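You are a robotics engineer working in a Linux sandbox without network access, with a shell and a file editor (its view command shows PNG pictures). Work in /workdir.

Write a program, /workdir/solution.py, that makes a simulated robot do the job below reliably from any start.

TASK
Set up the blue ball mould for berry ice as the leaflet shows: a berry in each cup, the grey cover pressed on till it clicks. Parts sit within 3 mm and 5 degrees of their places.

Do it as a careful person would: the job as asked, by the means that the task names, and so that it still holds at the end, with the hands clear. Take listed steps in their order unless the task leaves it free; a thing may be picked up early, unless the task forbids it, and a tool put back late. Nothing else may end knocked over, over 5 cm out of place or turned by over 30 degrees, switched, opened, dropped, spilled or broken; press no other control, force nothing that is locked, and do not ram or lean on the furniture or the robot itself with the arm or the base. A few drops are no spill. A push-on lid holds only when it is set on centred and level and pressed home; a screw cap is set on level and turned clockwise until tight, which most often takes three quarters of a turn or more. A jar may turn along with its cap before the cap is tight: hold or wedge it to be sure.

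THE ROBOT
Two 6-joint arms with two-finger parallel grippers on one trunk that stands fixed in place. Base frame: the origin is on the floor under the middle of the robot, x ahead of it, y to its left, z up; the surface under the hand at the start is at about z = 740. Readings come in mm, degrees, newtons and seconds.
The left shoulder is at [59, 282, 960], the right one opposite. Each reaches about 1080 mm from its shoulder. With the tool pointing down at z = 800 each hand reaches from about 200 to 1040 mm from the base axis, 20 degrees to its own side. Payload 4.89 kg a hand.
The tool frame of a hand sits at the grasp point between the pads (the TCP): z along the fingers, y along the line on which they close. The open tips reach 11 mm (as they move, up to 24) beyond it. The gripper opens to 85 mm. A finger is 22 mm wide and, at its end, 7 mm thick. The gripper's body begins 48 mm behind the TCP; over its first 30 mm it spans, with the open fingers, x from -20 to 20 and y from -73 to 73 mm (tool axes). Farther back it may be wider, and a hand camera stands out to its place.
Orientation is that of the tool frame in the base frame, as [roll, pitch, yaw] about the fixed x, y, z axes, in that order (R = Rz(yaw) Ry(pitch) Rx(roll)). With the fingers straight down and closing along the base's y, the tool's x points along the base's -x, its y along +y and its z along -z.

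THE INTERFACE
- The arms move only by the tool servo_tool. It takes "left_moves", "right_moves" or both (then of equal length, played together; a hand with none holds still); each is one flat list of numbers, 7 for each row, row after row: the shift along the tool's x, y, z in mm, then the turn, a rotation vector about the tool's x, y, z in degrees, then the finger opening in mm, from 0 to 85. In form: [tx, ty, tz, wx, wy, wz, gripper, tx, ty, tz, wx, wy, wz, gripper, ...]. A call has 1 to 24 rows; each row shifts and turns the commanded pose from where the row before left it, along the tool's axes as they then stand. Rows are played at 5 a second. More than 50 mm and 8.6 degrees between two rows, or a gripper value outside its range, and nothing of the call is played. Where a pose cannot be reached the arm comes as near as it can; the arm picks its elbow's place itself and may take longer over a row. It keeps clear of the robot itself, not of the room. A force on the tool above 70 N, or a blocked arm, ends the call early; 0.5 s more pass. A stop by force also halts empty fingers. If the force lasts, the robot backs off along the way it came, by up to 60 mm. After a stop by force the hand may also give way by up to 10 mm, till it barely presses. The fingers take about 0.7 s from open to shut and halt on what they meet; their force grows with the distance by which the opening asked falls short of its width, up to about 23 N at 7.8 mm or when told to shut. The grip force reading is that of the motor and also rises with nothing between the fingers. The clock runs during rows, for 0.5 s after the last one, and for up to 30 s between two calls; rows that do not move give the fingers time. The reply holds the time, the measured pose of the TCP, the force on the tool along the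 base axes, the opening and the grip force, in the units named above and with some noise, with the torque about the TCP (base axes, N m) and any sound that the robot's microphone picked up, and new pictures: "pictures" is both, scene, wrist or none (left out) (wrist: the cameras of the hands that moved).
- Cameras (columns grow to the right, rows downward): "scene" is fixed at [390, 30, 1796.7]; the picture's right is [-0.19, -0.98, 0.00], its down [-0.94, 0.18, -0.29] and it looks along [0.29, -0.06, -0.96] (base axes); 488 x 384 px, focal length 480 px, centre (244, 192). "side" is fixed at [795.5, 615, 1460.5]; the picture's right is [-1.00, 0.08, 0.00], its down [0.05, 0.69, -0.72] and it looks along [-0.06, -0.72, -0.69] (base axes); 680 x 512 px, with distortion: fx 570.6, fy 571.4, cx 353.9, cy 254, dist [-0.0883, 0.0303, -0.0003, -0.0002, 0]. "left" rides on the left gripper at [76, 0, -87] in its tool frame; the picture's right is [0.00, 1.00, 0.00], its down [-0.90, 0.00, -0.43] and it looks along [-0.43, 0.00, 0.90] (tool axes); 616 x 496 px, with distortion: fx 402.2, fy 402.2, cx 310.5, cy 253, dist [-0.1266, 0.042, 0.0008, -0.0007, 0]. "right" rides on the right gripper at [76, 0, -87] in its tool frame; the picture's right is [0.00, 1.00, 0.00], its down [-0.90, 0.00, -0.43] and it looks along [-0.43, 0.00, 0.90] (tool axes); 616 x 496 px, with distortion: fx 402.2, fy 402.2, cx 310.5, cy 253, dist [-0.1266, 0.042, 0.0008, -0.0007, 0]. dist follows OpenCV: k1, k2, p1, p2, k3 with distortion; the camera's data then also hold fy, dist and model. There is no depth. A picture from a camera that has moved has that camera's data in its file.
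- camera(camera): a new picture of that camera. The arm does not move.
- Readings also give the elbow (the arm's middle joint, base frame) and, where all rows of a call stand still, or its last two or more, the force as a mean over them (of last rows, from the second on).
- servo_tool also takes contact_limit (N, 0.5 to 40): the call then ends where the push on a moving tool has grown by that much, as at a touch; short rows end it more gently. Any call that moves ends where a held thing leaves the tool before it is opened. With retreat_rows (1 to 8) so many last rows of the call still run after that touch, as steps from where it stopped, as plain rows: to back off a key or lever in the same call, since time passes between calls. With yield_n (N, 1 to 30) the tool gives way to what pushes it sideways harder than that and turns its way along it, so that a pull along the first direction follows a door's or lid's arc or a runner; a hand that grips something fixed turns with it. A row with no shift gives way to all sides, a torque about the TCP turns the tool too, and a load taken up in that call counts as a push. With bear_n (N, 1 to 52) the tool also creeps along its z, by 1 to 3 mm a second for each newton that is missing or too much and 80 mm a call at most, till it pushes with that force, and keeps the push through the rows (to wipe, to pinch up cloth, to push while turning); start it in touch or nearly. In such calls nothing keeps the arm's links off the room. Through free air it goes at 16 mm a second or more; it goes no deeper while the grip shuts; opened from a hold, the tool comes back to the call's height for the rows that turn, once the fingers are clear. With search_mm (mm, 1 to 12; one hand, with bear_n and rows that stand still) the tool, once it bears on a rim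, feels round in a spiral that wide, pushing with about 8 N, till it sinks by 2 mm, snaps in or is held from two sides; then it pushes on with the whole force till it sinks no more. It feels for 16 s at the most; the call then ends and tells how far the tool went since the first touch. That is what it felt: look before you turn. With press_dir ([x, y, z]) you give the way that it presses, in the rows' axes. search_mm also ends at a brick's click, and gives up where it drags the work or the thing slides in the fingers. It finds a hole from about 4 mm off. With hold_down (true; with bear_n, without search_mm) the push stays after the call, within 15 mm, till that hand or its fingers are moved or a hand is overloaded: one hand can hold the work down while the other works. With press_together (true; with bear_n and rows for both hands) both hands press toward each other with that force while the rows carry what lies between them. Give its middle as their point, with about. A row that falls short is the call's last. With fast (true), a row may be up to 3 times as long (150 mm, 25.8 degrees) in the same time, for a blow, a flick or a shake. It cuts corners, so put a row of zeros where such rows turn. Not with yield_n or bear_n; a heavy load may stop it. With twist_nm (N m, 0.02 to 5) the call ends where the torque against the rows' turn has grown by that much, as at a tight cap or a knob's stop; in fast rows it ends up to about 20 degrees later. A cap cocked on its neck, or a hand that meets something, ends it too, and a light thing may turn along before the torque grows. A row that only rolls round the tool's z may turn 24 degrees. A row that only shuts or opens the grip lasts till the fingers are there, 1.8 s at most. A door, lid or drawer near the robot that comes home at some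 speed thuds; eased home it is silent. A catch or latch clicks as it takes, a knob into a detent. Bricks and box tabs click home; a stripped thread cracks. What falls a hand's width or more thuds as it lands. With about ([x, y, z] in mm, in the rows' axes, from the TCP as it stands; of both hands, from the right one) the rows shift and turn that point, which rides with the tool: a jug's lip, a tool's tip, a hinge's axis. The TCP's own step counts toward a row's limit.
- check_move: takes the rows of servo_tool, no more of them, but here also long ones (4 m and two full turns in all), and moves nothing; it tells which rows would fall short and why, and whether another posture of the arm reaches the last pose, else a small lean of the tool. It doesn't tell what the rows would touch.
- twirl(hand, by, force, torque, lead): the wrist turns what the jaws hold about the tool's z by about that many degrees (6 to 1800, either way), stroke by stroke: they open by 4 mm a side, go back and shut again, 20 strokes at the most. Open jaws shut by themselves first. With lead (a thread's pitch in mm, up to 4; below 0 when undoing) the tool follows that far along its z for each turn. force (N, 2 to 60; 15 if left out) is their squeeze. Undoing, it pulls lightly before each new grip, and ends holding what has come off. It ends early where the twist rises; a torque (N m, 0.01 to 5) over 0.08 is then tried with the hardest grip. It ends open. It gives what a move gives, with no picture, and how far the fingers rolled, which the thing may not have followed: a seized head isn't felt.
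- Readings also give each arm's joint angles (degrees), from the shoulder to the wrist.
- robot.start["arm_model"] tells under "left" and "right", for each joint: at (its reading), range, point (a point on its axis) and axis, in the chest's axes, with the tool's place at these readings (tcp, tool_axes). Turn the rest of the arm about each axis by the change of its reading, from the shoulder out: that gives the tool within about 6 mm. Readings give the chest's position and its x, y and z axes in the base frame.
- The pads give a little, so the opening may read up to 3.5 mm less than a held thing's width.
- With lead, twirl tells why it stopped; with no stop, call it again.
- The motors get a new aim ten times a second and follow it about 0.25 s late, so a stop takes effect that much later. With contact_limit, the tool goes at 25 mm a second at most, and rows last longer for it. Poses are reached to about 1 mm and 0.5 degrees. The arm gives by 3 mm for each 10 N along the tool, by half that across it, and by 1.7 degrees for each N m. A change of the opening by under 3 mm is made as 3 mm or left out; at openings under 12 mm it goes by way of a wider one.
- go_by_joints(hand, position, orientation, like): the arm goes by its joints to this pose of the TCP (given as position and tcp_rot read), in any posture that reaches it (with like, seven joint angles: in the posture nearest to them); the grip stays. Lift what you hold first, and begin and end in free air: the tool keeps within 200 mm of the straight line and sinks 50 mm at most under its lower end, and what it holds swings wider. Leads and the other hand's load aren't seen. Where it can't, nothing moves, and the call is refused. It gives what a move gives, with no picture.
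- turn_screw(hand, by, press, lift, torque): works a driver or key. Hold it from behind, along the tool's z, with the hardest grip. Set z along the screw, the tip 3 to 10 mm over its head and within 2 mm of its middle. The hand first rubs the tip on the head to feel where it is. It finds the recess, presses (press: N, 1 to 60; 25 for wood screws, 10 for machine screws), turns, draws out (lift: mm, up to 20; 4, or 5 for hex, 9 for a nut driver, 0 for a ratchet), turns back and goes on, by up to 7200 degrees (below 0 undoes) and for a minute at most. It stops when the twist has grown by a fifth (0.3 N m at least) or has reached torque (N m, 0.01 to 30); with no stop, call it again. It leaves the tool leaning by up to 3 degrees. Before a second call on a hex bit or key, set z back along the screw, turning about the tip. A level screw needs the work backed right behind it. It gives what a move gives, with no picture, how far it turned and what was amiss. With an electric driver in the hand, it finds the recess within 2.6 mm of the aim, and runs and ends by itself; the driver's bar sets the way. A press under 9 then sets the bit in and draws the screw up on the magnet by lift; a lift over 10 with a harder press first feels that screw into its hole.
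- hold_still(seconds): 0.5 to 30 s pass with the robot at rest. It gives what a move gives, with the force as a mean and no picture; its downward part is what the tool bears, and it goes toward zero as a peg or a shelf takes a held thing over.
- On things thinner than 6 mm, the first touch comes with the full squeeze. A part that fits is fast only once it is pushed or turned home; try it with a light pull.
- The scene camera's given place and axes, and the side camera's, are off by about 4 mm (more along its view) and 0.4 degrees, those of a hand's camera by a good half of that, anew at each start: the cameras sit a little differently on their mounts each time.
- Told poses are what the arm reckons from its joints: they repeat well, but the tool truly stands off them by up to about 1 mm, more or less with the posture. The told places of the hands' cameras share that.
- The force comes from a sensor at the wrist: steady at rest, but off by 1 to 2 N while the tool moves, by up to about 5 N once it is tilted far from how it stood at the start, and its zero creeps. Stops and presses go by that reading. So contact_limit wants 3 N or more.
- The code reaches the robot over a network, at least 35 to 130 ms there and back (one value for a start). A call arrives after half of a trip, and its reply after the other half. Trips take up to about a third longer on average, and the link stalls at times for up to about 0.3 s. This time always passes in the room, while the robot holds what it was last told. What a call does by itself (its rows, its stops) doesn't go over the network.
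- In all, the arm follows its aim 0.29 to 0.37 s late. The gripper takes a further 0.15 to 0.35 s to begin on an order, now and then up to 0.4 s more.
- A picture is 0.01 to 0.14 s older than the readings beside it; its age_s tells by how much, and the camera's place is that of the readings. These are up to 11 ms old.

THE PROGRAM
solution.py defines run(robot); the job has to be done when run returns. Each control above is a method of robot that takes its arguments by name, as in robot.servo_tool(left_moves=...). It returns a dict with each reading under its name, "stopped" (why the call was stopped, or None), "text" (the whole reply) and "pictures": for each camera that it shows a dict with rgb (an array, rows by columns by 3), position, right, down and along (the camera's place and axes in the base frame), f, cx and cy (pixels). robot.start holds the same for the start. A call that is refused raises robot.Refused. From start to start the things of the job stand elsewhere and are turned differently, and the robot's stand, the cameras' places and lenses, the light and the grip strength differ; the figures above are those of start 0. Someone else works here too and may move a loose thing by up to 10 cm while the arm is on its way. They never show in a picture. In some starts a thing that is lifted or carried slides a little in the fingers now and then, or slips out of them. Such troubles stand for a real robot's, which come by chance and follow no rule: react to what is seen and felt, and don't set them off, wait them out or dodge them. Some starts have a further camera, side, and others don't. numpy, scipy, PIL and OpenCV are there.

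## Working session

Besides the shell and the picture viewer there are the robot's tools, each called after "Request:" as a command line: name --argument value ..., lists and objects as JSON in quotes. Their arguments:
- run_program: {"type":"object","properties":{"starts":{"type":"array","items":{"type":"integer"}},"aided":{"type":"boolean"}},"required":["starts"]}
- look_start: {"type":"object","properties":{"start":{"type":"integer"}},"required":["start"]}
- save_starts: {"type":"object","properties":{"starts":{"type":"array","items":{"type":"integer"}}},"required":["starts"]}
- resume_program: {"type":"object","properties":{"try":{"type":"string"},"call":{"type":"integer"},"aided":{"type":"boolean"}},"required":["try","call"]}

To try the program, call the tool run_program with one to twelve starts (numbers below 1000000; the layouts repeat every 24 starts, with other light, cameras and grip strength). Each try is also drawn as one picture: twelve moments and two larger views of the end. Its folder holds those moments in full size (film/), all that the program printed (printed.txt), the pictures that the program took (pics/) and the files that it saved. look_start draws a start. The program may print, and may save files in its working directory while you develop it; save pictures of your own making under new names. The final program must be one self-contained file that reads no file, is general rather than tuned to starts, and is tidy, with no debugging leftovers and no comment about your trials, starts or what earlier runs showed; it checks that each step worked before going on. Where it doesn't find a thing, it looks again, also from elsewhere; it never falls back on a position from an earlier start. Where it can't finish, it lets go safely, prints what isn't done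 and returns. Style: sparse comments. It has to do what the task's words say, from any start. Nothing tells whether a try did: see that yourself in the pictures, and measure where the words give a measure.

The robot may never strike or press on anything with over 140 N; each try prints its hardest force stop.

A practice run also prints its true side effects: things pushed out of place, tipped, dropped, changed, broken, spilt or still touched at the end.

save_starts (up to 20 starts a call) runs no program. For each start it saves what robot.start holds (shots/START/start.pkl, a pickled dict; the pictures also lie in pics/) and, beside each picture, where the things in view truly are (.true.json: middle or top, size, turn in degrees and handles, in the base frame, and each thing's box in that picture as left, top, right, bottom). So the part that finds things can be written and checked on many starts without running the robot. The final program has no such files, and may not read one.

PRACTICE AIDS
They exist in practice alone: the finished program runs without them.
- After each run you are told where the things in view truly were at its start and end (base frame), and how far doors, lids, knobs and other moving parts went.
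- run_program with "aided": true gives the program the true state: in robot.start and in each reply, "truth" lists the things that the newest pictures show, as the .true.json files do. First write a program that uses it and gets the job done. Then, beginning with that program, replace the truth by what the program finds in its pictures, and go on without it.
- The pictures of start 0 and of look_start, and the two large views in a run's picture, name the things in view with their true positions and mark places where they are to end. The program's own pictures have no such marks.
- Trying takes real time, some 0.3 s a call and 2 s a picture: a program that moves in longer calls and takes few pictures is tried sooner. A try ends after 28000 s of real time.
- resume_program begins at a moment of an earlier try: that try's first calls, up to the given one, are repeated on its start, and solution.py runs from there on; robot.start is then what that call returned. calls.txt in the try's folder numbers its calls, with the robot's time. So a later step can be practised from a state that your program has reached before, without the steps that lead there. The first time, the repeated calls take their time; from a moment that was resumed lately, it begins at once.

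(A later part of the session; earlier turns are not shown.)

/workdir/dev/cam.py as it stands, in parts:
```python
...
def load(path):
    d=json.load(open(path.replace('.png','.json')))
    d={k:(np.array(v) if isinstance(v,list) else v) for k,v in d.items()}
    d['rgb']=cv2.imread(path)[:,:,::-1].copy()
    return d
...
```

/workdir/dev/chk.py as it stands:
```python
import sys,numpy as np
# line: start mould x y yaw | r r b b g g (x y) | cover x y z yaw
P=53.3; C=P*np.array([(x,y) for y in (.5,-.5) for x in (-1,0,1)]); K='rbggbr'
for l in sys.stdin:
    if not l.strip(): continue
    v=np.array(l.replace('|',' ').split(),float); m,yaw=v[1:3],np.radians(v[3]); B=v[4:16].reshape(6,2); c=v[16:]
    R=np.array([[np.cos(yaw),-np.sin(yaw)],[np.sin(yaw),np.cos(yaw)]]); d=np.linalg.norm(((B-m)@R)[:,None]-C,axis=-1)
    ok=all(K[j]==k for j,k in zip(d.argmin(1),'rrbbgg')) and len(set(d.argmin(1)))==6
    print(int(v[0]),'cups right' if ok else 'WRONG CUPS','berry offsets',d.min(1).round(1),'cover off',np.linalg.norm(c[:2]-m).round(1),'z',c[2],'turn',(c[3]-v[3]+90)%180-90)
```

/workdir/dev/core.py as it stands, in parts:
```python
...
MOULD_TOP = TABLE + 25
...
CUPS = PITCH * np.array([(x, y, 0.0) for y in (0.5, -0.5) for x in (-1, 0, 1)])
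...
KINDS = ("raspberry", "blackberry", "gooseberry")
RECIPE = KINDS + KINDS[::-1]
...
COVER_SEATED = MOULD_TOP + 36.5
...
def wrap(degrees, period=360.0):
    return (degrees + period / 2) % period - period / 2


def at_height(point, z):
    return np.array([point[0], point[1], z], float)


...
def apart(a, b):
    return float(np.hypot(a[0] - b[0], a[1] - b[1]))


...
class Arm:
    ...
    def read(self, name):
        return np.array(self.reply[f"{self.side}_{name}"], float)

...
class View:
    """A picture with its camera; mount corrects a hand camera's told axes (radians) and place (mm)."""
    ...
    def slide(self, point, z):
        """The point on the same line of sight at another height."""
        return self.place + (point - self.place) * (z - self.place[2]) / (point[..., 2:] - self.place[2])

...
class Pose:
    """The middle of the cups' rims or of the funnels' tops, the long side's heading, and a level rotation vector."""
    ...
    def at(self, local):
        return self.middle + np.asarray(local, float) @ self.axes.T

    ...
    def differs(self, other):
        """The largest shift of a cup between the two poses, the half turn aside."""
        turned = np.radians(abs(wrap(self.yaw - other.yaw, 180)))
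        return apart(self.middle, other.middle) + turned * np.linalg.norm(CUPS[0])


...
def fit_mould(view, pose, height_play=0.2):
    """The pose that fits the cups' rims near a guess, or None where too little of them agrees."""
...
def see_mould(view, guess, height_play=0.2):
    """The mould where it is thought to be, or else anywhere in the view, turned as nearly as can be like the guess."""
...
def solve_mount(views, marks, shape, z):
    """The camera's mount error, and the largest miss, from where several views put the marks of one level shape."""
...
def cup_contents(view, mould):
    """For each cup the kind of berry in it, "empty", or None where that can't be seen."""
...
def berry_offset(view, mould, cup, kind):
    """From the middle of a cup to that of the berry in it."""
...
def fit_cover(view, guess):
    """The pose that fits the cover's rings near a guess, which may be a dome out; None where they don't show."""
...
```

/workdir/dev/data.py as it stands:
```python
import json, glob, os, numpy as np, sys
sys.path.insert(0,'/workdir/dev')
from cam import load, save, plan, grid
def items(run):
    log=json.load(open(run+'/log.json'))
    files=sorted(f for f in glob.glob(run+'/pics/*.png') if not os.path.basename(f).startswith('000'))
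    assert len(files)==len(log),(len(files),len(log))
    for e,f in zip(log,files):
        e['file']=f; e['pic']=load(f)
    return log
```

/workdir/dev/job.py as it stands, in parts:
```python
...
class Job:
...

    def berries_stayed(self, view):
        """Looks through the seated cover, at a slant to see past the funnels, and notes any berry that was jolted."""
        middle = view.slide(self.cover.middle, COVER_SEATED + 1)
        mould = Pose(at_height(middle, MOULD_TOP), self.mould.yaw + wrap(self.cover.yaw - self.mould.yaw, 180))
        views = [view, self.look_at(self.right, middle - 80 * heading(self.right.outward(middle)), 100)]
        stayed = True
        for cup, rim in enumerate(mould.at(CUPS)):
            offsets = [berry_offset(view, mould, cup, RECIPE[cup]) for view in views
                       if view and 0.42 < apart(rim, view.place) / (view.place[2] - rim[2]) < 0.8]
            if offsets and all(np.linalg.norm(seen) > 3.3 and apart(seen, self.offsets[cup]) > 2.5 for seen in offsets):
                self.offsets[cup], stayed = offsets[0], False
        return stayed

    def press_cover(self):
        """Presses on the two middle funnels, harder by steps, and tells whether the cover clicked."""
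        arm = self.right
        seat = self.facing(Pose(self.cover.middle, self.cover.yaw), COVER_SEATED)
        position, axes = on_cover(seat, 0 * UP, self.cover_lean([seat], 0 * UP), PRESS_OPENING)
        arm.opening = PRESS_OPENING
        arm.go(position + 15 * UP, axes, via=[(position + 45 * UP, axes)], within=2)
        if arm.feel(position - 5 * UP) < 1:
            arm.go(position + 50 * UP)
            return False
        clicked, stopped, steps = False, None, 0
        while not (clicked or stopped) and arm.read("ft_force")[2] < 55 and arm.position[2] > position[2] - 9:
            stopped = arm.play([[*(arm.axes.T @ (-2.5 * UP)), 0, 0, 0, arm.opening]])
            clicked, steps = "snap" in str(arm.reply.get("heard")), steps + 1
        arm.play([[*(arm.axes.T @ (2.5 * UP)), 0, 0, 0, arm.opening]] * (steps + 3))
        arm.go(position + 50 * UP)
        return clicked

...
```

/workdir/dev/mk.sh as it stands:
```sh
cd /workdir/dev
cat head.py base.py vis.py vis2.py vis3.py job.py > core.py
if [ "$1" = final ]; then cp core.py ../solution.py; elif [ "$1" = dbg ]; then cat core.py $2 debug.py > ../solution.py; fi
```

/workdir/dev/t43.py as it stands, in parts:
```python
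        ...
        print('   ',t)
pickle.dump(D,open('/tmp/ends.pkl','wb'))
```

```bash
cd /workdir && cat > dev/t44.py <<'E'
from t3 import *
import glob,sys,pickle,os
D=pickle.load(open('/tmp/ends.pkl','rb')); R=[]
for s,(F,mount,(x,y,yaw)) in D.items():
    G=Pose((x,y,765),yaw); pre=None; last=None
    for f in F[-34:]:
        v=View(load(f),mount)
        if apart(v.place,(x,y))>260 or not 960<v.place[2]<1090: continue
        M=fit_mould(v,G)
        if M:
            if tuple(cup_contents(v,M))==RECIPE and v.place[2]>1020: pre=[berry_offset(v,M,c,RECIPE[c]) for c in range(6)]
            continue
        if pre is None or v.place[2]>1020: continue
        C=fit_cover(v,Pose((x,y,COVER_SEATED),yaw))
        if not C or C.differs(G)>5: print(s,os.path.basename(f),'no cover'); continue
        M=Pose(at_height(v.slide(C.middle,COVER_SEATED+1),765),C.yaw); t=''
        for c,rim in enumerate(M.at(CUPS)):
            sl=apart(rim,v.place)/(v.place[2]-765); o=berry_offset(v,M,c,RECIPE[c])
            if sl>.42: t+=f" {c}{RECIPE[c][0]}@{sl:.2f} {apart(o,pre[c]):.1f}"; u=(rim-v.place)[:2]; u/=np.linalg.norm(u); R.append((KINDS.index(RECIPE[c]),sl,(o-pre[c])[:2]@u,apart(o,pre[c])))
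        print(s,os.path.basename(f)[:3],M.middle[:2]-(x,y),round(C.middle[2],1),t)
R=np.array(R)
for k in range(3):
    for lo,hi in ((.42,.55),(.55,.68),(.68,.8),(.8,1)):
        e=R[(R[:,0]==k)&(R[:,1]>=lo)&(R[:,1]<hi)]
        if len(e): print(KINDS[k],lo,hi,len(e),'radial',e[:,2].mean().round(1),'mean',e[:,3].mean().round(1),'max',e[:,3].max().round(1))
E
time python3 dev/t44.py
```

```text
138 208_right.png no cover
138 223_right.png no cover
138 257 [-0.85 -0.82] 803.4  0r@0.55 1.0 3g@0.60 1.4
138 260 [-2.72 -0.62] 799.8  0r@0.87 3.9 1b@0.64 1.2 3g@0.93 4.5 4b@0.72 2.9 5r@0.53 2.2
138 274 [-0.97 -0.89] 802.0  0r@0.55 0.3 3g@0.59 1.0
138 276 [-3.2  -0.64] 800.1  0r@0.88 4.2 1b@0.64 1.4 3g@0.93 4.9 4b@0.72 3.2 5r@0.53 2.9
139 291_right.png no cover
139 308 [-0.99  0.34] 802.2  2g@0.43 0.7 3g@0.42 0.8 4b@0.45 2.2 5r@0.57 0.6
139 310 [-1.99 -0.04] 801.8  0r@0.50 3.5 1b@0.59 7.2 2g@0.74 2.6 3g@0.73 2.7 4b@0.79 3.3 5r@0.91 2.8
139 329_right.png no cover
139 346 [-0.94 -0.26] 802.2  2g@0.44 0.3 3g@0.43 0.4 4b@0.45 2.2 5r@0.58 0.4
139 348 [-1.91 -0.57] 803.5  0r@0.50 2.9 1b@0.59 6.6 2g@0.74 3.1 3g@0.73 1.9 4b@0.79 3.2 5r@0.91 2.9
139 368_right.png no cover
139 384 [ 0.49 -0.19] 802.2  2g@0.44 0.2 3g@0.42 0.6 4b@0.45 1.8 5r@0.57 0.3
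139 387 [-1.53  0.31] 799.1  0r@0.50 2.9 1b@0.59 5.9 2g@0.74 4.6 3g@0.74 1.7 4b@0.80 3.8 5r@0.92 4.1
139 399 [ 0.   -0.45] 801.0  2g@0.44 0.8 3g@0.43 0.9 4b@0.45 2.4 5r@0.58 0.8
139 401 [-1.81  0.39] 798.8  0r@0.50 3.1 1b@0.59 7.5 2g@0.74 4.7 3g@0.73 2.0 4b@0.79 3.7 5r@0.91 4.3
raspberry 0.42 0.55 6 radial 2.8 mean 2.9 max 3.5
raspberry 0.55 0.68 6 radial -0.0 mean 0.6 max 1.0
raspberry 0.8 1 6 radial 3.5 mean 3.7 max 4.3
blackberry 0.42 0.55 4 radial 1.8 mean 2.1 max 2.4
blackberry 0.55 0.68 6 radial 4.7 mean 5.0 max 7.5
blackberry 0.68 0.8 6 radial 3.1 mean 3.3 max 3.8
gooseberry 0.42 0.55 8 radial -0.1 mean 0.6 max 0.9
gooseberry 0.55 0.68 2 radial -0.3 mean 1.2 max 1.4
gooseberry 0.68 0.8 8 radial 2.7 mean 2.9 max 4.7
gooseberry 0.8 1 2 radial 4.0 mean 4.7 max 4.9
real	0m30.278s
user	0m28.274s
sys	0m0.215s
```

```bash
cd /workdir && python3 - <<'E'
p='dev/job.py'; s=open(p).read()
old=s[s.index("    def berries_stayed(self, view):"):s.index("    def press_cover(self):")]
new='''    def berries_stayed(self, view):
        """Notes any berry that the cover has jolted, of the bright ones that show at a slant past its funnels."""
        middle = view.slide(self.cover.middle, COVER_SEATED + 1)
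        mould = Pose(at_height(middle, MOULD_TOP), self.mould.yaw + wrap(self.cover.yaw - self.mould.yaw, 180))
        stayed = True
        for cup, rim in enumerate(mould.at(CUPS)):
            if RECIPE[cup] != "blackberry" and 0.42 < apart(rim, view.place) / (view.place[2] - rim[2]) < 0.68:
                offset = berry_offset(view, mould, cup, RECIPE[cup])
                if np.linalg.norm(offset) > 3.3 and apart(offset, self.offsets[cup]) > 2.5:
                    self.offsets[cup], stayed = offset, False
        return stayed

'''
open(p,'w').write(s.replace(old,new))
E
sh dev/mk.sh final; cat > dev/t45.py <<'E'
from t3 import *
import glob,os
END={124:(841,-304,63),125:(797,-227,-155),126:(726,-200,103),127:(882,-91,-164),128:(750,-136,159),129:(713,-113,98),130:(732,-75,-167),131:(793,-119,-68),132:(879,-120,-14),133:(857,-116,172),134:(678,-147,-138),135:(829,-55,-171),
136:(911,-168,132),137:(802,-214,-102),138:(743,-220,165),139:(702,-171,73),140:(840,-192,-175),141:(729,-181,12)}
for s,(x,y,yaw) in END.items():
    r=sorted(glob.glob(f'runs/*_start{s}'))[0]
    F=sorted((f for f in glob.glob(r+'/pics/*_right.png') if '/000' not in f),key=lambda f:int(os.path.basename(f).split('_')[0]))
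    G=Pose((x,y,765),yaw); vs=[]
    for f in F[:6]:
        v=View(load(f)); p=see_mould(v,G,20)
        if p: vs.append((v,p))
    vs=vs[:4]
    mount,miss=solve_mount([v for v,p in vs],[v.slide(fit_mould(v,p,20).at(CUPS),765) for v,p in vs],CUPS,765)
    pre=None
    for f in F[::-1]:
        v=View(load(f),mount)
        M=apart(v.place,(x,y))<200 and fit_mould(v,G)
        if M and tuple(cup_contents(v,M))==RECIPE: pre=np.array([berry_offset(v,M,c,RECIPE[c]) for c in range(6)]); break
    out=''
    for f in ([F[-3],F[-1]] if s<136 else [F[-5],F[-2]]):
        v=View(load(f),mount); j=Job.__new__(Job); j.mould=M; j.offsets=pre.copy(); j.cover=fit_cover(v,Pose((x,y,COVER_SEATED),yaw))
        P=Pose(at_height(v.slide(j.cover.middle,COVER_SEATED+1),765),j.cover.yaw)
        out+=f' | {j.berries_stayed(v)}'+''.join(f' {apart(berry_offset(v,P,c,RECIPE[c]),pre[c]):.1f}' for c,rim in enumerate(P.at(CUPS)) if RECIPE[c][0]!='b' and .42<apart(rim,v.place)/(v.place[2]-765)<.68)
    print(s,out)
E
time python3 dev/t45.py
```

```text
124  | True 0.9 0.7 0.7 | True 0.4 1.3
125  | True 0.8 0.6 | True 0.5 0.7
126  | True 0.8 0.9 | True 0.7 1.2
127  | True 0.6 0.9 | True 0.4 0.6
128  | True 0.4 0.3 | True 1.2 1.3
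129  | True 0.1 0.8 | True 0.5 0.5
130  | True 0.2 0.1 | True 0.8 0.7
131  | True 0.3 1.4 | True 0.2 0.0
132  | True 0.4 0.3 | True 0.6 0.7
133  | True 1.2 1.6 | True 1.2 1.3
134  | False 5.5 1.1 | False 5.2 1.1
135  | True 0.4 0.3 | True 0.6 0.8
136  | True 1.2 1.0 | True 1.4 1.3
137  | True 0.7 0.5 | True 1.6 0.3
138  | True 1.0 1.4 | True 0.5 1.4
139  | True 0.1 0.1 0.0 | True 0.4 0.3 0.6
140  | True 0.2 0.1 | True 0.1 0.3
141  | True 0.7 1.0 | True 0.5 0.3
real	0m46.640s
user	0m44.231s
sys	0m0.442s
```

Request:
run_program --starts '[142,143,144,145,146,147]'

```text
start 142: the program ran to its end; ended at 423 s after 235 calls; force stops 0; side effects: none; picture: runs/052_start142/film.png
truly, at the start (base frame, mm): blue ball mould middle [841.0, -234.0, 753.0], turned -24.0 degrees; frozen raspberry middle [948.0, 8.0, 759.0], turned -119.0 degrees; frozen raspberry middle [764.0, 0.0, 751.0], turned -173.0 degrees; frozen blackberry middle [1029.0, 151.0, 750.0], turned -160.0 degrees; frozen blackberry middle [877.0, 66.0, 758.0], turned -66.0 degrees; frozen gooseberry middle [823.0, 50.0, 760.0], turned 40.0 degrees; frozen gooseberry middle [822.0, 139.0, 760.0], turned 163.0 degrees; grey dome cover middle [858.0, -503.0, 767.0], turned -108.0 degrees; green cover board middle [858.0, -503.0, 745.0], turned -108.0 degrees; white berry board middle [895.0, 50.0, 745.0], turned -90.0 degrees
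truly, at the end (base frame, mm): blue ball mould middle [840.0, -233.0, 753.0], turned -24.0 degrees; frozen raspberry middle [877.0, -279.0, 755.0], turned -143.0 degrees; frozen raspberry middle [804.0, -187.0, 755.0], turned -174.0 degrees; frozen blackberry middle [829.0, -257.0, 753.0], turned 84.0 degrees; frozen blackberry middle [852.0, -208.0, 753.0], turned -86.0 degrees; frozen gooseberry middle [900.0, -230.0, 756.0], turned 19.0 degrees; frozen gooseberry middle [781.0, -236.0, 756.0], turned 144.0 degrees; grey dome cover middle [840.0, -233.0, 780.0], turned 156.0 degrees
The cover has clicked on. Each cup holds its berry, at most 1.7 mm off its middle.

start 143: the program ran to its end; ended at 391 s after 213 calls; force stops 0; side effects: none; picture: runs/052_start143/film.png
truly, at the start (base frame, mm): blue ball mould middle [846.0, -118.0, 753.0], turned 80.0 degrees; frozen raspberry middle [763.0, 150.0, 759.0], turned 94.0 degrees; frozen raspberry middle [676.0, 123.0, 751.0], turned 70.0 degrees; frozen blackberry middle [784.0, 50.0, 758.0], turned 140.0 degrees; frozen blackberry middle [939.0, 162.0, 758.0], turned -33.0 degrees; frozen gooseberry middle [795.0, 188.0, 760.0], turned -88.0 degrees; frozen gooseberry middle [943.0, 247.0, 760.0], turned -53.0 degrees; grey dome cover middle [829.0, -427.0, 767.0], turned -59.0 degrees; green cover board middle [815.0, -416.0, 745.0], turned -100.0 degrees
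truly, at the end (base frame, mm): blue ball mould middle [847.0, -115.0, 753.0], turned 80.0 degrees; frozen raspberry middle [811.0, -163.0, 755.0], turned 75.0 degrees; frozen raspberry middle [883.0, -67.0, 755.0], turned 50.0 degrees; frozen blackberry middle [821.0, -110.0, 753.0], turned 99.0 degrees; frozen blackberry middle [873.0, -120.0, 753.0], turned -77.0 degrees; frozen gooseberry middle [830.0, -57.0, 756.0], turned -104.0 degrees; frozen gooseberry middle [864.0, -171.0, 756.0], turned -86.0 degrees; grey dome cover middle [847.0, -115.0, 780.0], turned 80.0 degrees
The cover has clicked on. Each cup holds its berry, at most 0.9 mm off its middle.

start 144: the program ran to its end; ended at 275 s after 164 calls; force stops 0; side effects: none; picture: runs/052_start144/film.png
truly, at the start (base frame, mm): blue ball mould middle [724.0, -139.0, 753.0], turned -151.0 degrees; frozen raspberry middle [659.0, 252.0, 759.0], turned -173.0 degrees; frozen raspberry middle [659.0, 144.0, 759.0], turned 157.0 degrees; frozen blackberry middle [635.0, 248.0, 758.0], turned 168.0 degrees; frozen blackberry middle [785.0, 70.0, 758.0], turned -116.0 degrees; frozen gooseberry middle [676.0, 51.0, 760.0], turned 79.0 degrees; frozen gooseberry middle [646.0, 93.0, 760.0], turned 77.0 degrees; grey dome cover middle [792.0, -438.0, 767.0], turned 88.0 degrees; green cover board middle [759.0, -416.0, 745.0], turned -88.0 degrees; white berry board middle [731.0, 163.0, 745.0], turned -84.0 degrees; berry ice leaflet middle [1000.0, -208.0, 873.0], turned -94.0 degrees
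truly, at the end (base frame, mm): blue ball mould middle [724.0, -139.0, 753.0], turned -151.0 degrees; frozen raspberry middle [784.0, -137.0, 755.0], turned -168.0 degrees; frozen raspberry middle [664.0, -142.0, 755.0], turned 135.0 degrees; frozen blackberry middle [736.0, -163.0, 753.0], turned 64.0 degrees; frozen blackberry middle [711.0, -116.0, 753.0], turned -99.0 degrees; frozen gooseberry middle [759.0, -90.0, 756.0], turned 66.0 degrees; frozen gooseberry middle [690.0, -188.0, 756.0], turned 51.0 degrees; grey dome cover middle [724.0, -139.0, 780.0], turned -151.0 degrees; green cover board middle [759.0, -416.0, 745.0], turned -88.0 degrees
The cover has clicked on. Each cup holds its berry, at most 1.0 mm off its middle.

start 145: the program ran to its end; ended at 387 s after 222 calls; force stops 0; side effects: none; picture: runs/052_start145/film.png
truly, at the start (base frame, mm): blue ball mould middle [852.0, -236.0, 753.0], turned -107.0 degrees; frozen raspberry middle [742.0, -67.0, 759.0], turned -76.0 degrees; frozen raspberry middle [915.0, 84.0, 759.0], turned -47.0 degrees; frozen blackberry middle [818.0, 116.0, 758.0], turned -71.0 degrees; frozen blackberry middle [733.0, 74.0, 758.0], turned -120.0 degrees; frozen gooseberry middle [902.0, 32.0, 760.0], turned 34.0 degrees; frozen gooseberry middle [780.0, 46.0, 760.0], turned -99.0 degrees; grey dome cover middle [839.0, -546.0, 767.0], turned -91.0 degrees
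truly, at the end (base frame, mm): blue ball mould middle [852.0, -239.0, 753.0], turned -107.0 degrees; frozen raspberry middle [811.0, -283.0, 755.0], turned -95.0 degrees; frozen raspberry middle [892.0, -196.0, 755.0], turned -66.0 degrees; frozen blackberry middle [878.0, -247.0, 753.0], turned -90.0 degrees; frozen blackberry middle [825.0, -232.0, 753.0], turned -90.0 degrees; frozen gooseberry middle [862.0, -299.0, 756.0], turned 13.0 degrees; frozen gooseberry middle [842.0, -181.0, 756.0], turned -114.0 degrees; grey dome cover middle [852.0, -239.0, 780.0], turned 73.0 degrees
The cover has clicked on. Each cup holds its berry, at most 1.2 mm off its middle.

start 146: the program ran to its end; ended at 390 s after 212 calls; force stops 0; side effects: none; picture: runs/052_start146/film.png
truly, at the start (base frame, mm): blue ball mould middle [773.0, -262.0, 753.0], turned -49.0 degrees; frozen raspberry middle [798.0, 179.0, 751.0], turned 12.0 degrees; frozen raspberry middle [658.0, -38.0, 759.0], turned 108.0 degrees; frozen blackberry middle [809.0, 14.0, 758.0], turned 112.0 degrees; frozen blackberry middle [849.0, -130.0, 750.0], turned -6.0 degrees; frozen gooseberry middle [814.0, 132.0, 760.0], turned -173.0 degrees; frozen gooseberry middle [737.0, -59.0, 760.0], turned -40.0 degrees; grey dome cover middle [767.0, -543.0, 767.0], turned -85.0 degrees; white berry board middle [728.0, 48.0, 745.0], turned -90.0 degrees; green cover board middle [753.0, -528.0, 745.0], turned -105.0 degrees; berry ice leaflet middle [1015.0, -218.0, 873.0], turned -88.0 degrees
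truly, at the end (base frame, mm): blue ball mould middle [773.0, -263.0, 753.0], turned -49.0 degrees; frozen raspberry middle [787.0, -320.0, 755.0], turned 57.0 degrees; frozen raspberry middle [759.0, -206.0, 755.0], turned 91.0 degrees; frozen blackberry middle [753.0, -280.0, 753.0], turned 98.0 degrees; frozen blackberry middle [794.0, -247.0, 753.0], turned -72.0 degrees; frozen gooseberry middle [719.0, -240.0, 756.0], turned 155.0 degrees; frozen gooseberry middle [829.0, -287.0, 756.0], turned -14.0 degrees; grey dome cover middle [773.0, -263.0, 780.0], turned -49.0 degrees; green cover board middle [753.0, -528.0, 745.0], turned -105.0 degrees
The cover has clicked on. Each cup holds its berry, at most 1.2 mm off its middle.

start 147: the program ran to its end; ended at 398 s after 216 calls; force stops 0; side effects: none; picture: runs/052_start147/film.png
truly, at the start (base frame, mm): blue ball mould middle [862.0, -259.0, 753.0], turned -24.0 degrees; frozen raspberry middle [979.0, 93.0, 751.0], turned -99.0 degrees; frozen raspberry middle [764.0, 29.0, 759.0], turned 52.0 degrees; frozen blackberry middle [960.0, -78.0, 750.0], turned 25.0 degrees; frozen blackberry middle [825.0, -29.0, 758.0], turned -10.0 degrees; frozen gooseberry middle [891.0, 85.0, 760.0], turned 9.0 degrees; frozen gooseberry middle [807.0, 121.0, 760.0], turned 156.0 degrees; grey dome cover middle [863.0, -575.0, 767.0], turned 73.0 degrees; white berry board middle [818.0, 16.0, 745.0], turned -81.0 degrees
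truly, at the end (base frame, mm): blue ball mould middle [865.0, -257.0, 753.0], turned -25.0 degrees; frozen raspberry middle [901.0, -303.0, 755.0], turned -132.0 degrees; frozen raspberry middle [827.0, -211.0, 755.0], turned 39.0 degrees; frozen blackberry middle [853.0, -280.0, 753.0], turned -61.0 degrees; frozen blackberry middle [874.0, -232.0, 753.0], turned -89.0 degrees; frozen gooseberry middle [924.0, -255.0, 756.0], turned -18.0 degrees; frozen gooseberry middle [805.0, -259.0, 756.0], turned 134.0 degrees; grey dome cover middle [865.0, -257.0, 780.0], turned 156.0 degrees
The cover has clicked on. Each cup holds its berry, at most 1.3 mm off its middle.
```

```bash
cd /workdir && python3 dev/chk.py <<'E'
142 840 -233 -24 | 877 -279 804 -187 829 -257 852 -208 900 -230 781 -236 | 840 -233 780 156
143 847 -115 80 | 811 -163 883 -67 821 -110 873 -120 830 -57 864 -171 | 847 -115 780 80
144 724 -139 -151 | 784 -137 664 -142 736 -163 711 -116 759 -90 690 -188 | 724 -139 780 -151
145 852 -239 -107 | 811 -283 892 -196 878 -247 825 -232 862 -299 842 -181 | 852 -239 780 73
146 773 -263 -49 | 787 -320 759 -206 753 -280 794 -247 719 -240 829 -287 | 773 -263 780 -49
147 865 -257 -25 | 901 -303 827 -211 853 -280 874 -232 924 -255 805 -259 | 865 -257 780 156
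E
python3 - <<'E'
import sys; sys.path.insert(0,'/workdir/dev')
import pickle,glob,json,cv2,numpy as np
from core import View,turn
tiles=[]
for i in range(24):
    s=pickle.load(open(f'shots/{i}/start.pkl','rb')); T=None
    for f in glob.glob(f'shots/{i}/pics/*.true.json'):
        for t in json.load(open(f))['things']:
            if 'leaflet' in t['name']: T=t
    print(i,T and (T['centre'],T['size'],T['yaw']),end='; ')
E
ls runs/052_start146/film
```

```text
142 cups right berry offsets [0.9 1.9 0.4 1.3 0.6 0.6] cover off 0.0 z 780.0 turn 0.0
143 cups right berry offsets [0.5 0.5 0.4 0.4 0.9 1.1] cover off 0.0 z 780.0 turn 0.0
144 cups right berry offsets [0.7 0.7 1.2 0.3 1.3 0.3] cover off 0.0 z 780.0 turn 0.0
145 cups right berry offsets [0.8 1.1 0.6 1.7 1.2 0.8] cover off 0.0 z 780.0 turn 0.0
146 cups right berry offsets [1.1 1.1 0.5 1.7 1.1 1.6] cover off 0.0 z 780.0 turn 0.0
147 cups right berry offsets [1.2 1.2 1.4 2.4 0.7 0.6] cover off 0.0 z 780.0 turn 1.0
0 None; 1 None; 2 None; 3 None; 4 ([1072.0, -286.0, 873.0], [420.0, 193.0, 265.0], -91.0); 5 None; 6 None; 7 None; 8 None; 9 None; 10 ([1003.0, -148.0, 873.0], [420.0, 193.0, 265.0], -92.0); 11 None; 12 None; 13 None; 14 None; 15 None; 16 None; 17 ([1065.0, -220.0, 873.0], [420.0, 193.0, 265.0], -90.0); 18 None; 19 ([1022.0, -156.0, 873.0], [420.0, 193.0, 265.0], -89.0); 20 None; 21 ([1065.0, -170.0, 873.0], [420.0, 193.0, 265.0], -90.0); 22 None; 23 None; 00_0s.png
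01_19s.png
02_42s.png
03_61s.png
04_86s.png
05_115s.png
06_147s.png
07_185s.png
08_232s.png
09_272s.png
10_330s.png
11_390s.png
```

Request:
run_program --starts '[158,161,163,165,151,156]'

```text
start 158: the program ran to its end; ended at 346 s after 205 calls; force stops 0; side effects: none; picture: runs/053_start158/film.png
truly, at the start (base frame, mm): blue ball mould middle [676.0, -149.0, 753.0], turned -139.0 degrees; frozen raspberry middle [687.0, 134.0, 759.0], turned 107.0 degrees; frozen raspberry middle [820.0, 149.0, 759.0], turned -149.0 degrees; frozen blackberry middle [641.0, 132.0, 758.0], turned -62.0 degrees; frozen blackberry middle [777.0, 65.0, 758.0], turned 166.0 degrees; frozen gooseberry middle [681.0, 20.0, 752.0], turned -176.0 degrees; frozen gooseberry middle [771.0, 258.0, 760.0], turned -162.0 degrees; grey dome cover middle [756.0, -427.0, 767.0], turned -99.0 degrees; white berry board middle [736.0, 166.0, 745.0], turned -86.0 degrees
truly, at the end (base frame, mm): blue ball mould middle [677.0, -151.0, 753.0], turned -138.0 degrees; frozen raspberry middle [734.0, -136.0, 755.0], turned 84.0 degrees; frozen raspberry middle [619.0, -166.0, 755.0], turned -168.0 degrees; frozen blackberry middle [695.0, -171.0, 754.0], turned -80.0 degrees; frozen blackberry middle [660.0, -133.0, 753.0], turned 94.0 degrees; frozen gooseberry middle [699.0, -97.0, 756.0], turned -173.0 degrees; frozen gooseberry middle [656.0, -207.0, 756.0], turned 165.0 degrees; grey dome cover middle [677.0, -151.0, 780.0], turned 41.0 degrees; green cover board middle [756.0, -427.0, 745.0], turned -99.0 degrees
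The cover has clicked on. Each cup holds its berry, at most 1.5 mm off its middle.

start 161: the program ran to its end; ended at 333 s after 191 calls; force stops 0; side effects: none; picture: runs/053_start161/film.png
truly, at the start (base frame, mm): blue ball mould middle [803.0, -213.0, 753.0], turned -102.0 degrees; frozen raspberry middle [786.0, -21.0, 759.0], turned -137.0 degrees; frozen raspberry middle [919.0, 44.0, 751.0], turned 59.0 degrees; frozen blackberry middle [695.0, 30.0, 758.0], turned -57.0 degrees; frozen blackberry middle [673.0, 160.0, 758.0], turned 141.0 degrees; frozen gooseberry middle [849.0, 136.0, 760.0], turned 88.0 degrees; frozen gooseberry middle [673.0, 75.0, 760.0], turned 162.0 degrees; grey dome cover middle [820.0, -527.0, 767.0], turned -78.0 degrees; white berry board middle [759.0, 78.0, 745.0], turned -83.0 degrees; green cover board middle [820.0, -527.0, 745.0], turned -78.0 degrees
truly, at the end (base frame, mm): blue ball mould middle [802.0, -214.0, 753.0], turned -102.0 degrees; frozen raspberry middle [766.0, -261.0, 755.0], turned -151.0 degrees; frozen raspberry middle [838.0, -168.0, 755.0], turned 45.0 degrees; frozen blackberry middle [778.0, -210.0, 753.0], turned -82.0 degrees; frozen blackberry middle [830.0, -220.0, 753.0], turned 95.0 degrees; frozen gooseberry middle [817.0, -272.0, 756.0], turned 66.0 degrees; frozen gooseberry middle [787.0, -157.0, 756.0], turned 147.0 degrees; grey dome cover middle [802.0, -214.0, 780.0], turned 78.0 degrees
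The cover has clicked on. Each cup holds its berry, at most 1.7 mm off its middle.

start 163: the program ran to its end; ended at 442 s after 262 calls; force stops 0; side effects: none; picture: runs/053_start163/film.png
truly, at the start (base frame, mm): blue ball mould middle [699.0, -166.0, 753.0], turned 73.0 degrees; frozen raspberry middle [769.0, 161.0, 759.0], turned -111.0 degrees; frozen raspberry middle [849.0, 185.0, 759.0], turned 59.0 degrees; frozen blackberry middle [750.0, 71.0, 758.0], turned 16.0 degrees; frozen blackberry middle [837.0, 134.0, 758.0], turned -13.0 degrees; frozen gooseberry middle [820.0, 297.0, 751.0], turned 1.0 degrees; frozen gooseberry middle [613.0, 90.0, 752.0], turned -115.0 degrees; grey dome cover middle [736.0, -395.0, 767.0], turned -7.0 degrees; white berry board middle [758.0, 145.0, 745.0], turned -85.0 degrees; green cover board middle [712.0, -433.0, 745.0], turned -108.0 degrees
truly, at the end (base frame, mm): blue ball mould middle [700.0, -165.0, 753.0], turned 73.0 degrees; frozen raspberry middle [659.0, -207.0, 755.0], turned -137.0 degrees; frozen raspberry middle [741.0, -122.0, 755.0], turned 36.0 degrees; frozen blackberry middle [675.0, -157.0, 753.0], turned -74.0 degrees; frozen blackberry middle [726.0, -173.0, 753.0], turned -85.0 degrees; frozen gooseberry middle [710.0, -226.0, 754.0], turned 15.0 degrees; frozen gooseberry middle [691.0, -106.0, 756.0], turned -129.0 degrees; grey dome cover middle [700.0, -165.0, 780.0], turned 73.0 degrees; green cover board middle [712.0, -432.0, 745.0], turned -108.0 degrees
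The cover has clicked on. Each cup holds its berry, at most 2.1 mm off its middle.

start 165: the program ran to its end; ended at 370 s after 208 calls; force stops 0; side effects: none; picture: runs/053_start165/film.png
truly, at the start (base frame, mm): blue ball mould middle [729.0, -180.0, 753.0], turned 12.0 degrees; frozen raspberry middle [846.0, 68.0, 759.0], turned 4.0 degrees; frozen raspberry middle [664.0, 226.0, 751.0], turned -77.0 degrees; frozen blackberry middle [739.0, 56.0, 758.0], turned 51.0 degrees; frozen blackberry middle [890.0, 67.0, 758.0], turned -172.0 degrees; frozen gooseberry middle [800.0, 183.0, 760.0], turned 177.0 degrees; frozen gooseberry middle [785.0, 7.0, 760.0], turned -1.0 degrees; grey dome cover middle [836.0, -436.0, 767.0], turned -92.0 degrees
truly, at the end (base frame, mm): blue ball mould middle [729.0, -176.0, 753.0], turned 11.0 degrees; frozen raspberry middle [671.0, -160.0, 755.0], turned -25.0 degrees; frozen raspberry middle [785.0, -191.0, 755.0], turned -105.0 degrees; frozen blackberry middle [725.0, -148.0, 753.0], turned 107.0 degrees; frozen blackberry middle [733.0, -202.0, 753.0], turned 115.0 degrees; frozen gooseberry middle [681.0, -211.0, 756.0], turned 150.0 degrees; frozen gooseberry middle [775.0, -139.0, 756.0], turned -12.0 degrees; grey dome cover middle [729.0, -176.0, 780.0], turned 11.0 degrees
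The cover has clicked on. Each cup holds its berry, at most 1.8 mm off its middle.

start 151: the program ran to its end; ended at 478 s after 259 calls; force stops 0; side effects: none; picture: runs/053_start151/film.png
truly, at the start (base frame, mm): blue ball mould middle [882.0, -92.0, 753.0], turned -164.0 degrees; frozen raspberry middle [785.0, 305.0, 759.0], turned 127.0 degrees; frozen raspberry middle [742.0, 282.0, 759.0], turned 132.0 degrees; frozen blackberry middle [845.0, 210.0, 758.0], turned -114.0 degrees; frozen blackberry middle [809.0, 144.0, 758.0], turned 136.0 degrees; frozen gooseberry middle [876.0, 167.0, 760.0], turned 22.0 degrees; frozen gooseberry middle [978.0, 250.0, 752.0], turned -57.0 degrees; grey dome cover middle [811.0, -395.0, 767.0], turned -162.0 degrees; white berry board middle [828.0, 209.0, 745.0], turned -89.0 degrees
truly, at the end (base frame, mm): blue ball mould middle [882.0, -89.0, 753.0], turned -164.0 degrees; frozen raspberry middle [941.0, -99.0, 755.0], turned 85.0 degrees; frozen raspberry middle [822.0, -78.0, 755.0], turned 120.0 degrees; frozen blackberry middle [889.0, -115.0, 753.0], turned -76.0 degrees; frozen blackberry middle [875.0, -64.0, 753.0], turned 105.0 degrees; frozen gooseberry middle [926.0, -49.0, 756.0], turned 14.0 degrees; frozen gooseberry middle [837.0, -129.0, 756.0], turned -94.0 degrees; grey dome cover middle [882.0, -89.0, 780.0], turned -165.0 degrees
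The cover has clicked on. Each cup holds its berry, at most 1.4 mm off its middle.

start 156: the program ran to its end; ended at 506 s after 282 calls; force stops 0; side effects: none; picture: runs/053_start156/film.png
truly, at the start (base frame, mm): blue ball mould middle [879.0, -118.0, 753.0], turned -14.0 degrees; frozen raspberry middle [849.0, 255.0, 759.0], turned -163.0 degrees; frozen raspberry middle [740.0, 347.0, 750.0], turned 156.0 degrees; frozen blackberry middle [974.0, 170.0, 750.0], turned -72.0 degrees; frozen blackberry middle [823.0, 305.0, 758.0], turned -30.0 degrees; frozen gooseberry middle [912.0, 114.0, 760.0], turned 98.0 degrees; frozen gooseberry middle [751.0, 237.0, 760.0], turned 107.0 degrees; grey dome cover middle [811.0, -366.0, 767.0], turned -68.0 degrees
truly, at the end (base frame, mm): blue ball mould middle [880.0, -117.0, 753.0], turned -14.0 degrees; frozen raspberry middle [835.0, -78.0, 755.0], turned 169.0 degrees; frozen raspberry middle [925.0, -158.0, 753.0], turned -167.0 degrees; frozen blackberry middle [885.0, -92.0, 753.0], turned -77.0 degrees; frozen blackberry middle [872.0, -143.0, 753.0], turned -80.0 degrees; frozen gooseberry middle [938.0, -104.0, 756.0], turned 85.0 degrees; frozen gooseberry middle [821.0, -129.0, 756.0], turned 87.0 degrees; grey dome cover middle [880.0, -117.0, 780.0], turned -14.0 degrees
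The cover has clicked on. Each cup holds its berry, at most 1.3 mm off its middle.
```

```bash
cd /workdir && python3 dev/chk.py <<'E'
158 677 -151 -138 | 734 -136 619 -166 695 -171 660 -133 699 -97 656 -207 | 677 -151 780 41
161 802 -214 -102 | 766 -261 838 -168 778 -210 830 -220 817 -272 787 -157 | 802 -214 780 78
163 700 -165 73 | 659 -207 741 -122 675 -157 726 -173 710 -226 691 -106 | 700 -165 780 73
165 729 -176 11 | 671 -160 785 -191 725 -148 733 -202 681 -211 775 -139 | 729 -176 780 11
151 882 -89 -164 | 941 -99 822 -78 889 -115 875 -64 926 -49 837 -129 | 882 -89 780 -165
156 880 -117 -14 | 835 -78 925 -158 885 -92 872 -143 938 -104 821 -129 | 880 -117 780 -14
E
cmp solution.py runs/053_start156/solution.py && cmp solution.py runs/052_start142/solution.py && echo "same file as tried"
grep -nE "open\(|truth|start ?[0-9]|debug|TODO" solution.py; grep -n "print(" solution.py; grep -n "#" solution.py
python3 - <<'E'
import glob,cv2,numpy as np
R={}
for r in sorted(glob.glob('runs/04[34]_*')+glob.glob('runs/05[123]_*')): R[int(r.split('start')[1])%24]=r
tiles=[]
for k in sorted(R):
    im=cv2.imread(sorted(glob.glob(R[k]+'/film/*.png'))[-1]); h,w=im.shape[:2]
    im=cv2.resize(im[:int(h*.72),int(w*.2):int(w*.95)],(330,240),interpolation=cv2.INTER_CUBIC); cv2.putText(im,R[k].split('start')[1],(4,232),0,0.6,(0,0,255),2); tiles.append(im)
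print(len(tiles),h,w)
cv2.imwrite('v/a.png',np.vstack([np.hstack(tiles[i:i+6]) for i in range(0,24,6)]))
E
```

```text
158 cups right berry offsets [1.  1.  0.3 2.  1.5 0.9] cover off 0.0 z 780.0 turn -1.0
161 cups right berry offsets [1.2 1.3 2.6 2.  0.3 0.7] cover off 0.0 z 780.0 turn 0.0
163 cups right berry offsets [1.2 0.2 0.5 0.6 2.2 0.9] cover off 0.0 z 780.0 turn 0.0
165 cups right berry offsets [0.6 1.7 2.1 1.1 1.5 1.4] cover off 0.0 z 780.0 turn 0.0
151 cups right berry offsets [1.  1.4 0.5 0.7 0.3 1.2] cover off 0.0 z 780.0 turn -1.0
156 cups right berry offsets [0.4 2.3 1.7 1.6 0.2 1.3] cover off 0.0 z 780.0 turn 0.0
same file as tried
1217:        print(f"The cover has clicked on. Each cup holds its berry, at most {worst:.1f} mm off its middle.")
1219:            print("Not done: a berry didn't come within 3 mm of its place.")
1221:        print(f"Not done: {' and '.join(undone)}, because {error}.")
13:FAR, NEAR = 220.0, 80.0  # from the TCP to what the hand looks at
27:CUP_DROP = 10.0  # of a berry's middle under the rim
31:# The leaflet: the order of its steps, and what goes into each cup.
36:BERRY_MIDDLE = dict(zip(KINDS, (11.0, 10.0, 12.0)))  # over the ground
38:HIGH_GRIP = dict(zip(KINDS, (2.0, 0.0, 2.0)))  # of the fingertips under the middle, to fit into a cup
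39:ROLL_STEP = 6.3  # a blackberry rolls from one flat side to the next
40:SHADE = np.array([1.0, -0.5, 0.0])  # from the middle of a berry's lit part to its own
43:COVER_RINGS = ((22.4, -32.5), (10.5, 0.0), (7.6, -12.0))  # radius and height of dome foot, funnel top, funnel neck
47:HANDLE = CUPS[1] - 10 * UP  # one funnel: gripped across two, the cover gives
461:        if kind != "blackberry" or (blue > 0.1 and red + blue > 0.18):  # purple, unlike black print
481:              if view.sample(sight[None, None], smooth)[0].max() > 0.06 * view.white]  # not a shadow
24 400 640
```

View /workdir/v/a.png

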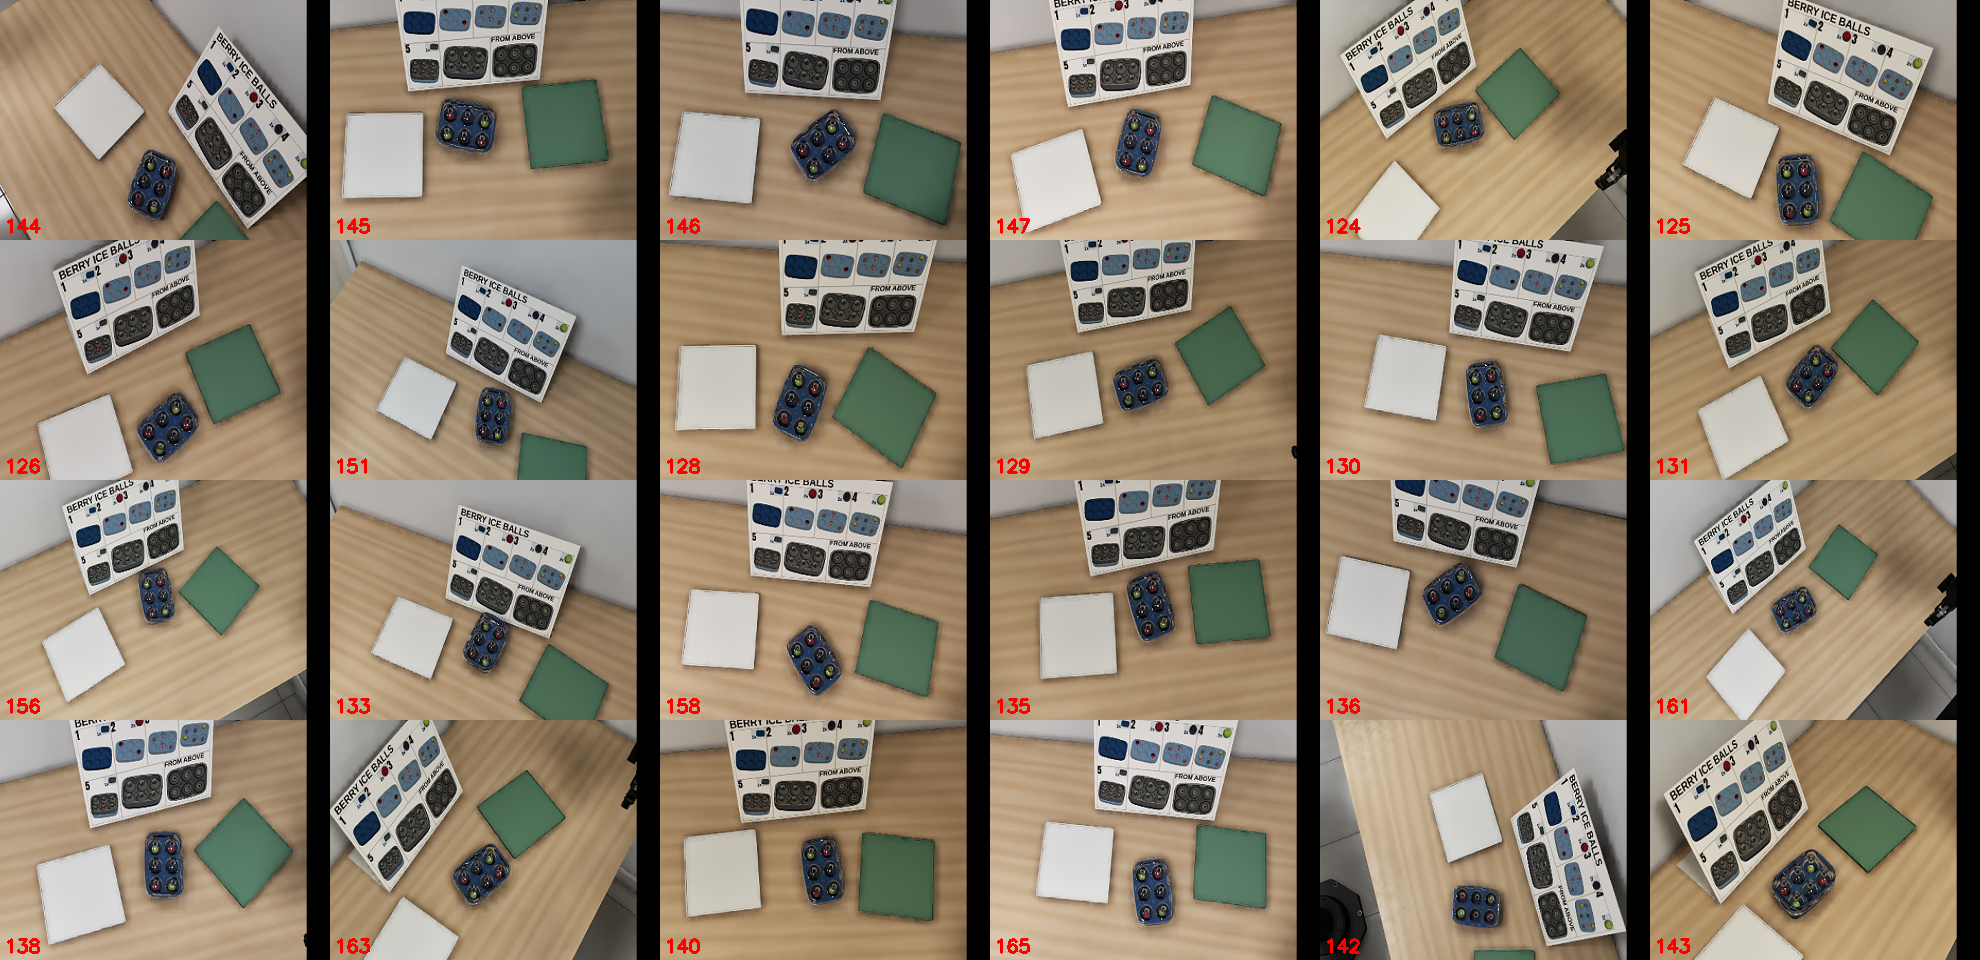

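```bash
cd /workdir && python3 - <<'E'
import glob,cv2,numpy as np
r='runs/052_start143'
a=cv2.imread(sorted(glob.glob(r+'/film/*.png'))[-1]); b=cv2.imread(sorted(glob.glob(r+'/pics/*_right.png'))[-1])
a=cv2.resize(a[130:260,280:420],None,fx=496/130,fy=496/130,interpolation=cv2.INTER_CUBIC)[:496]
cv2.imwrite('v/a.png',np.hstack([a,b[:a.shape[0]]]))
E
cmp solution.py dev/core.py && echo final
```

```text
final
```

View /workdir/v/a.png

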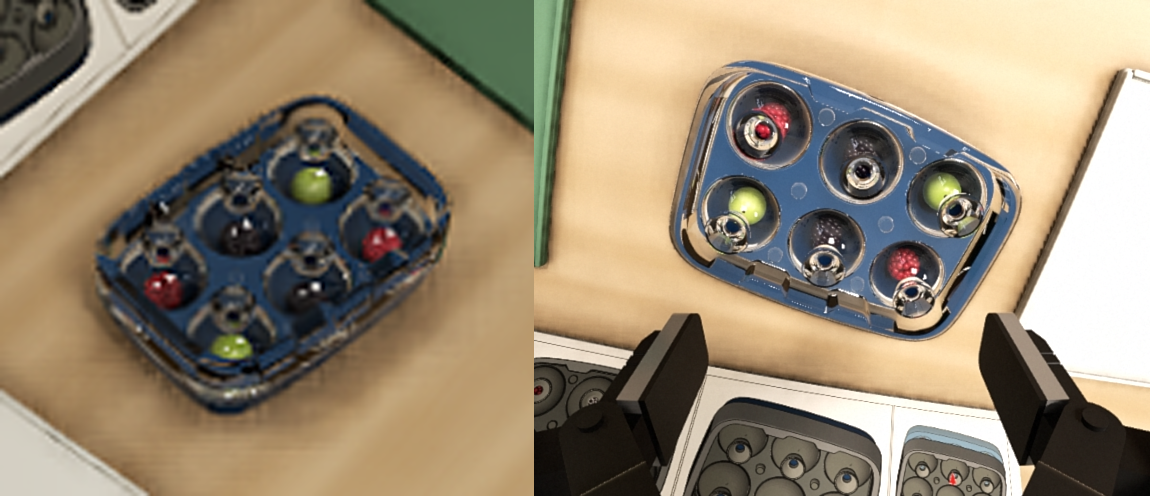

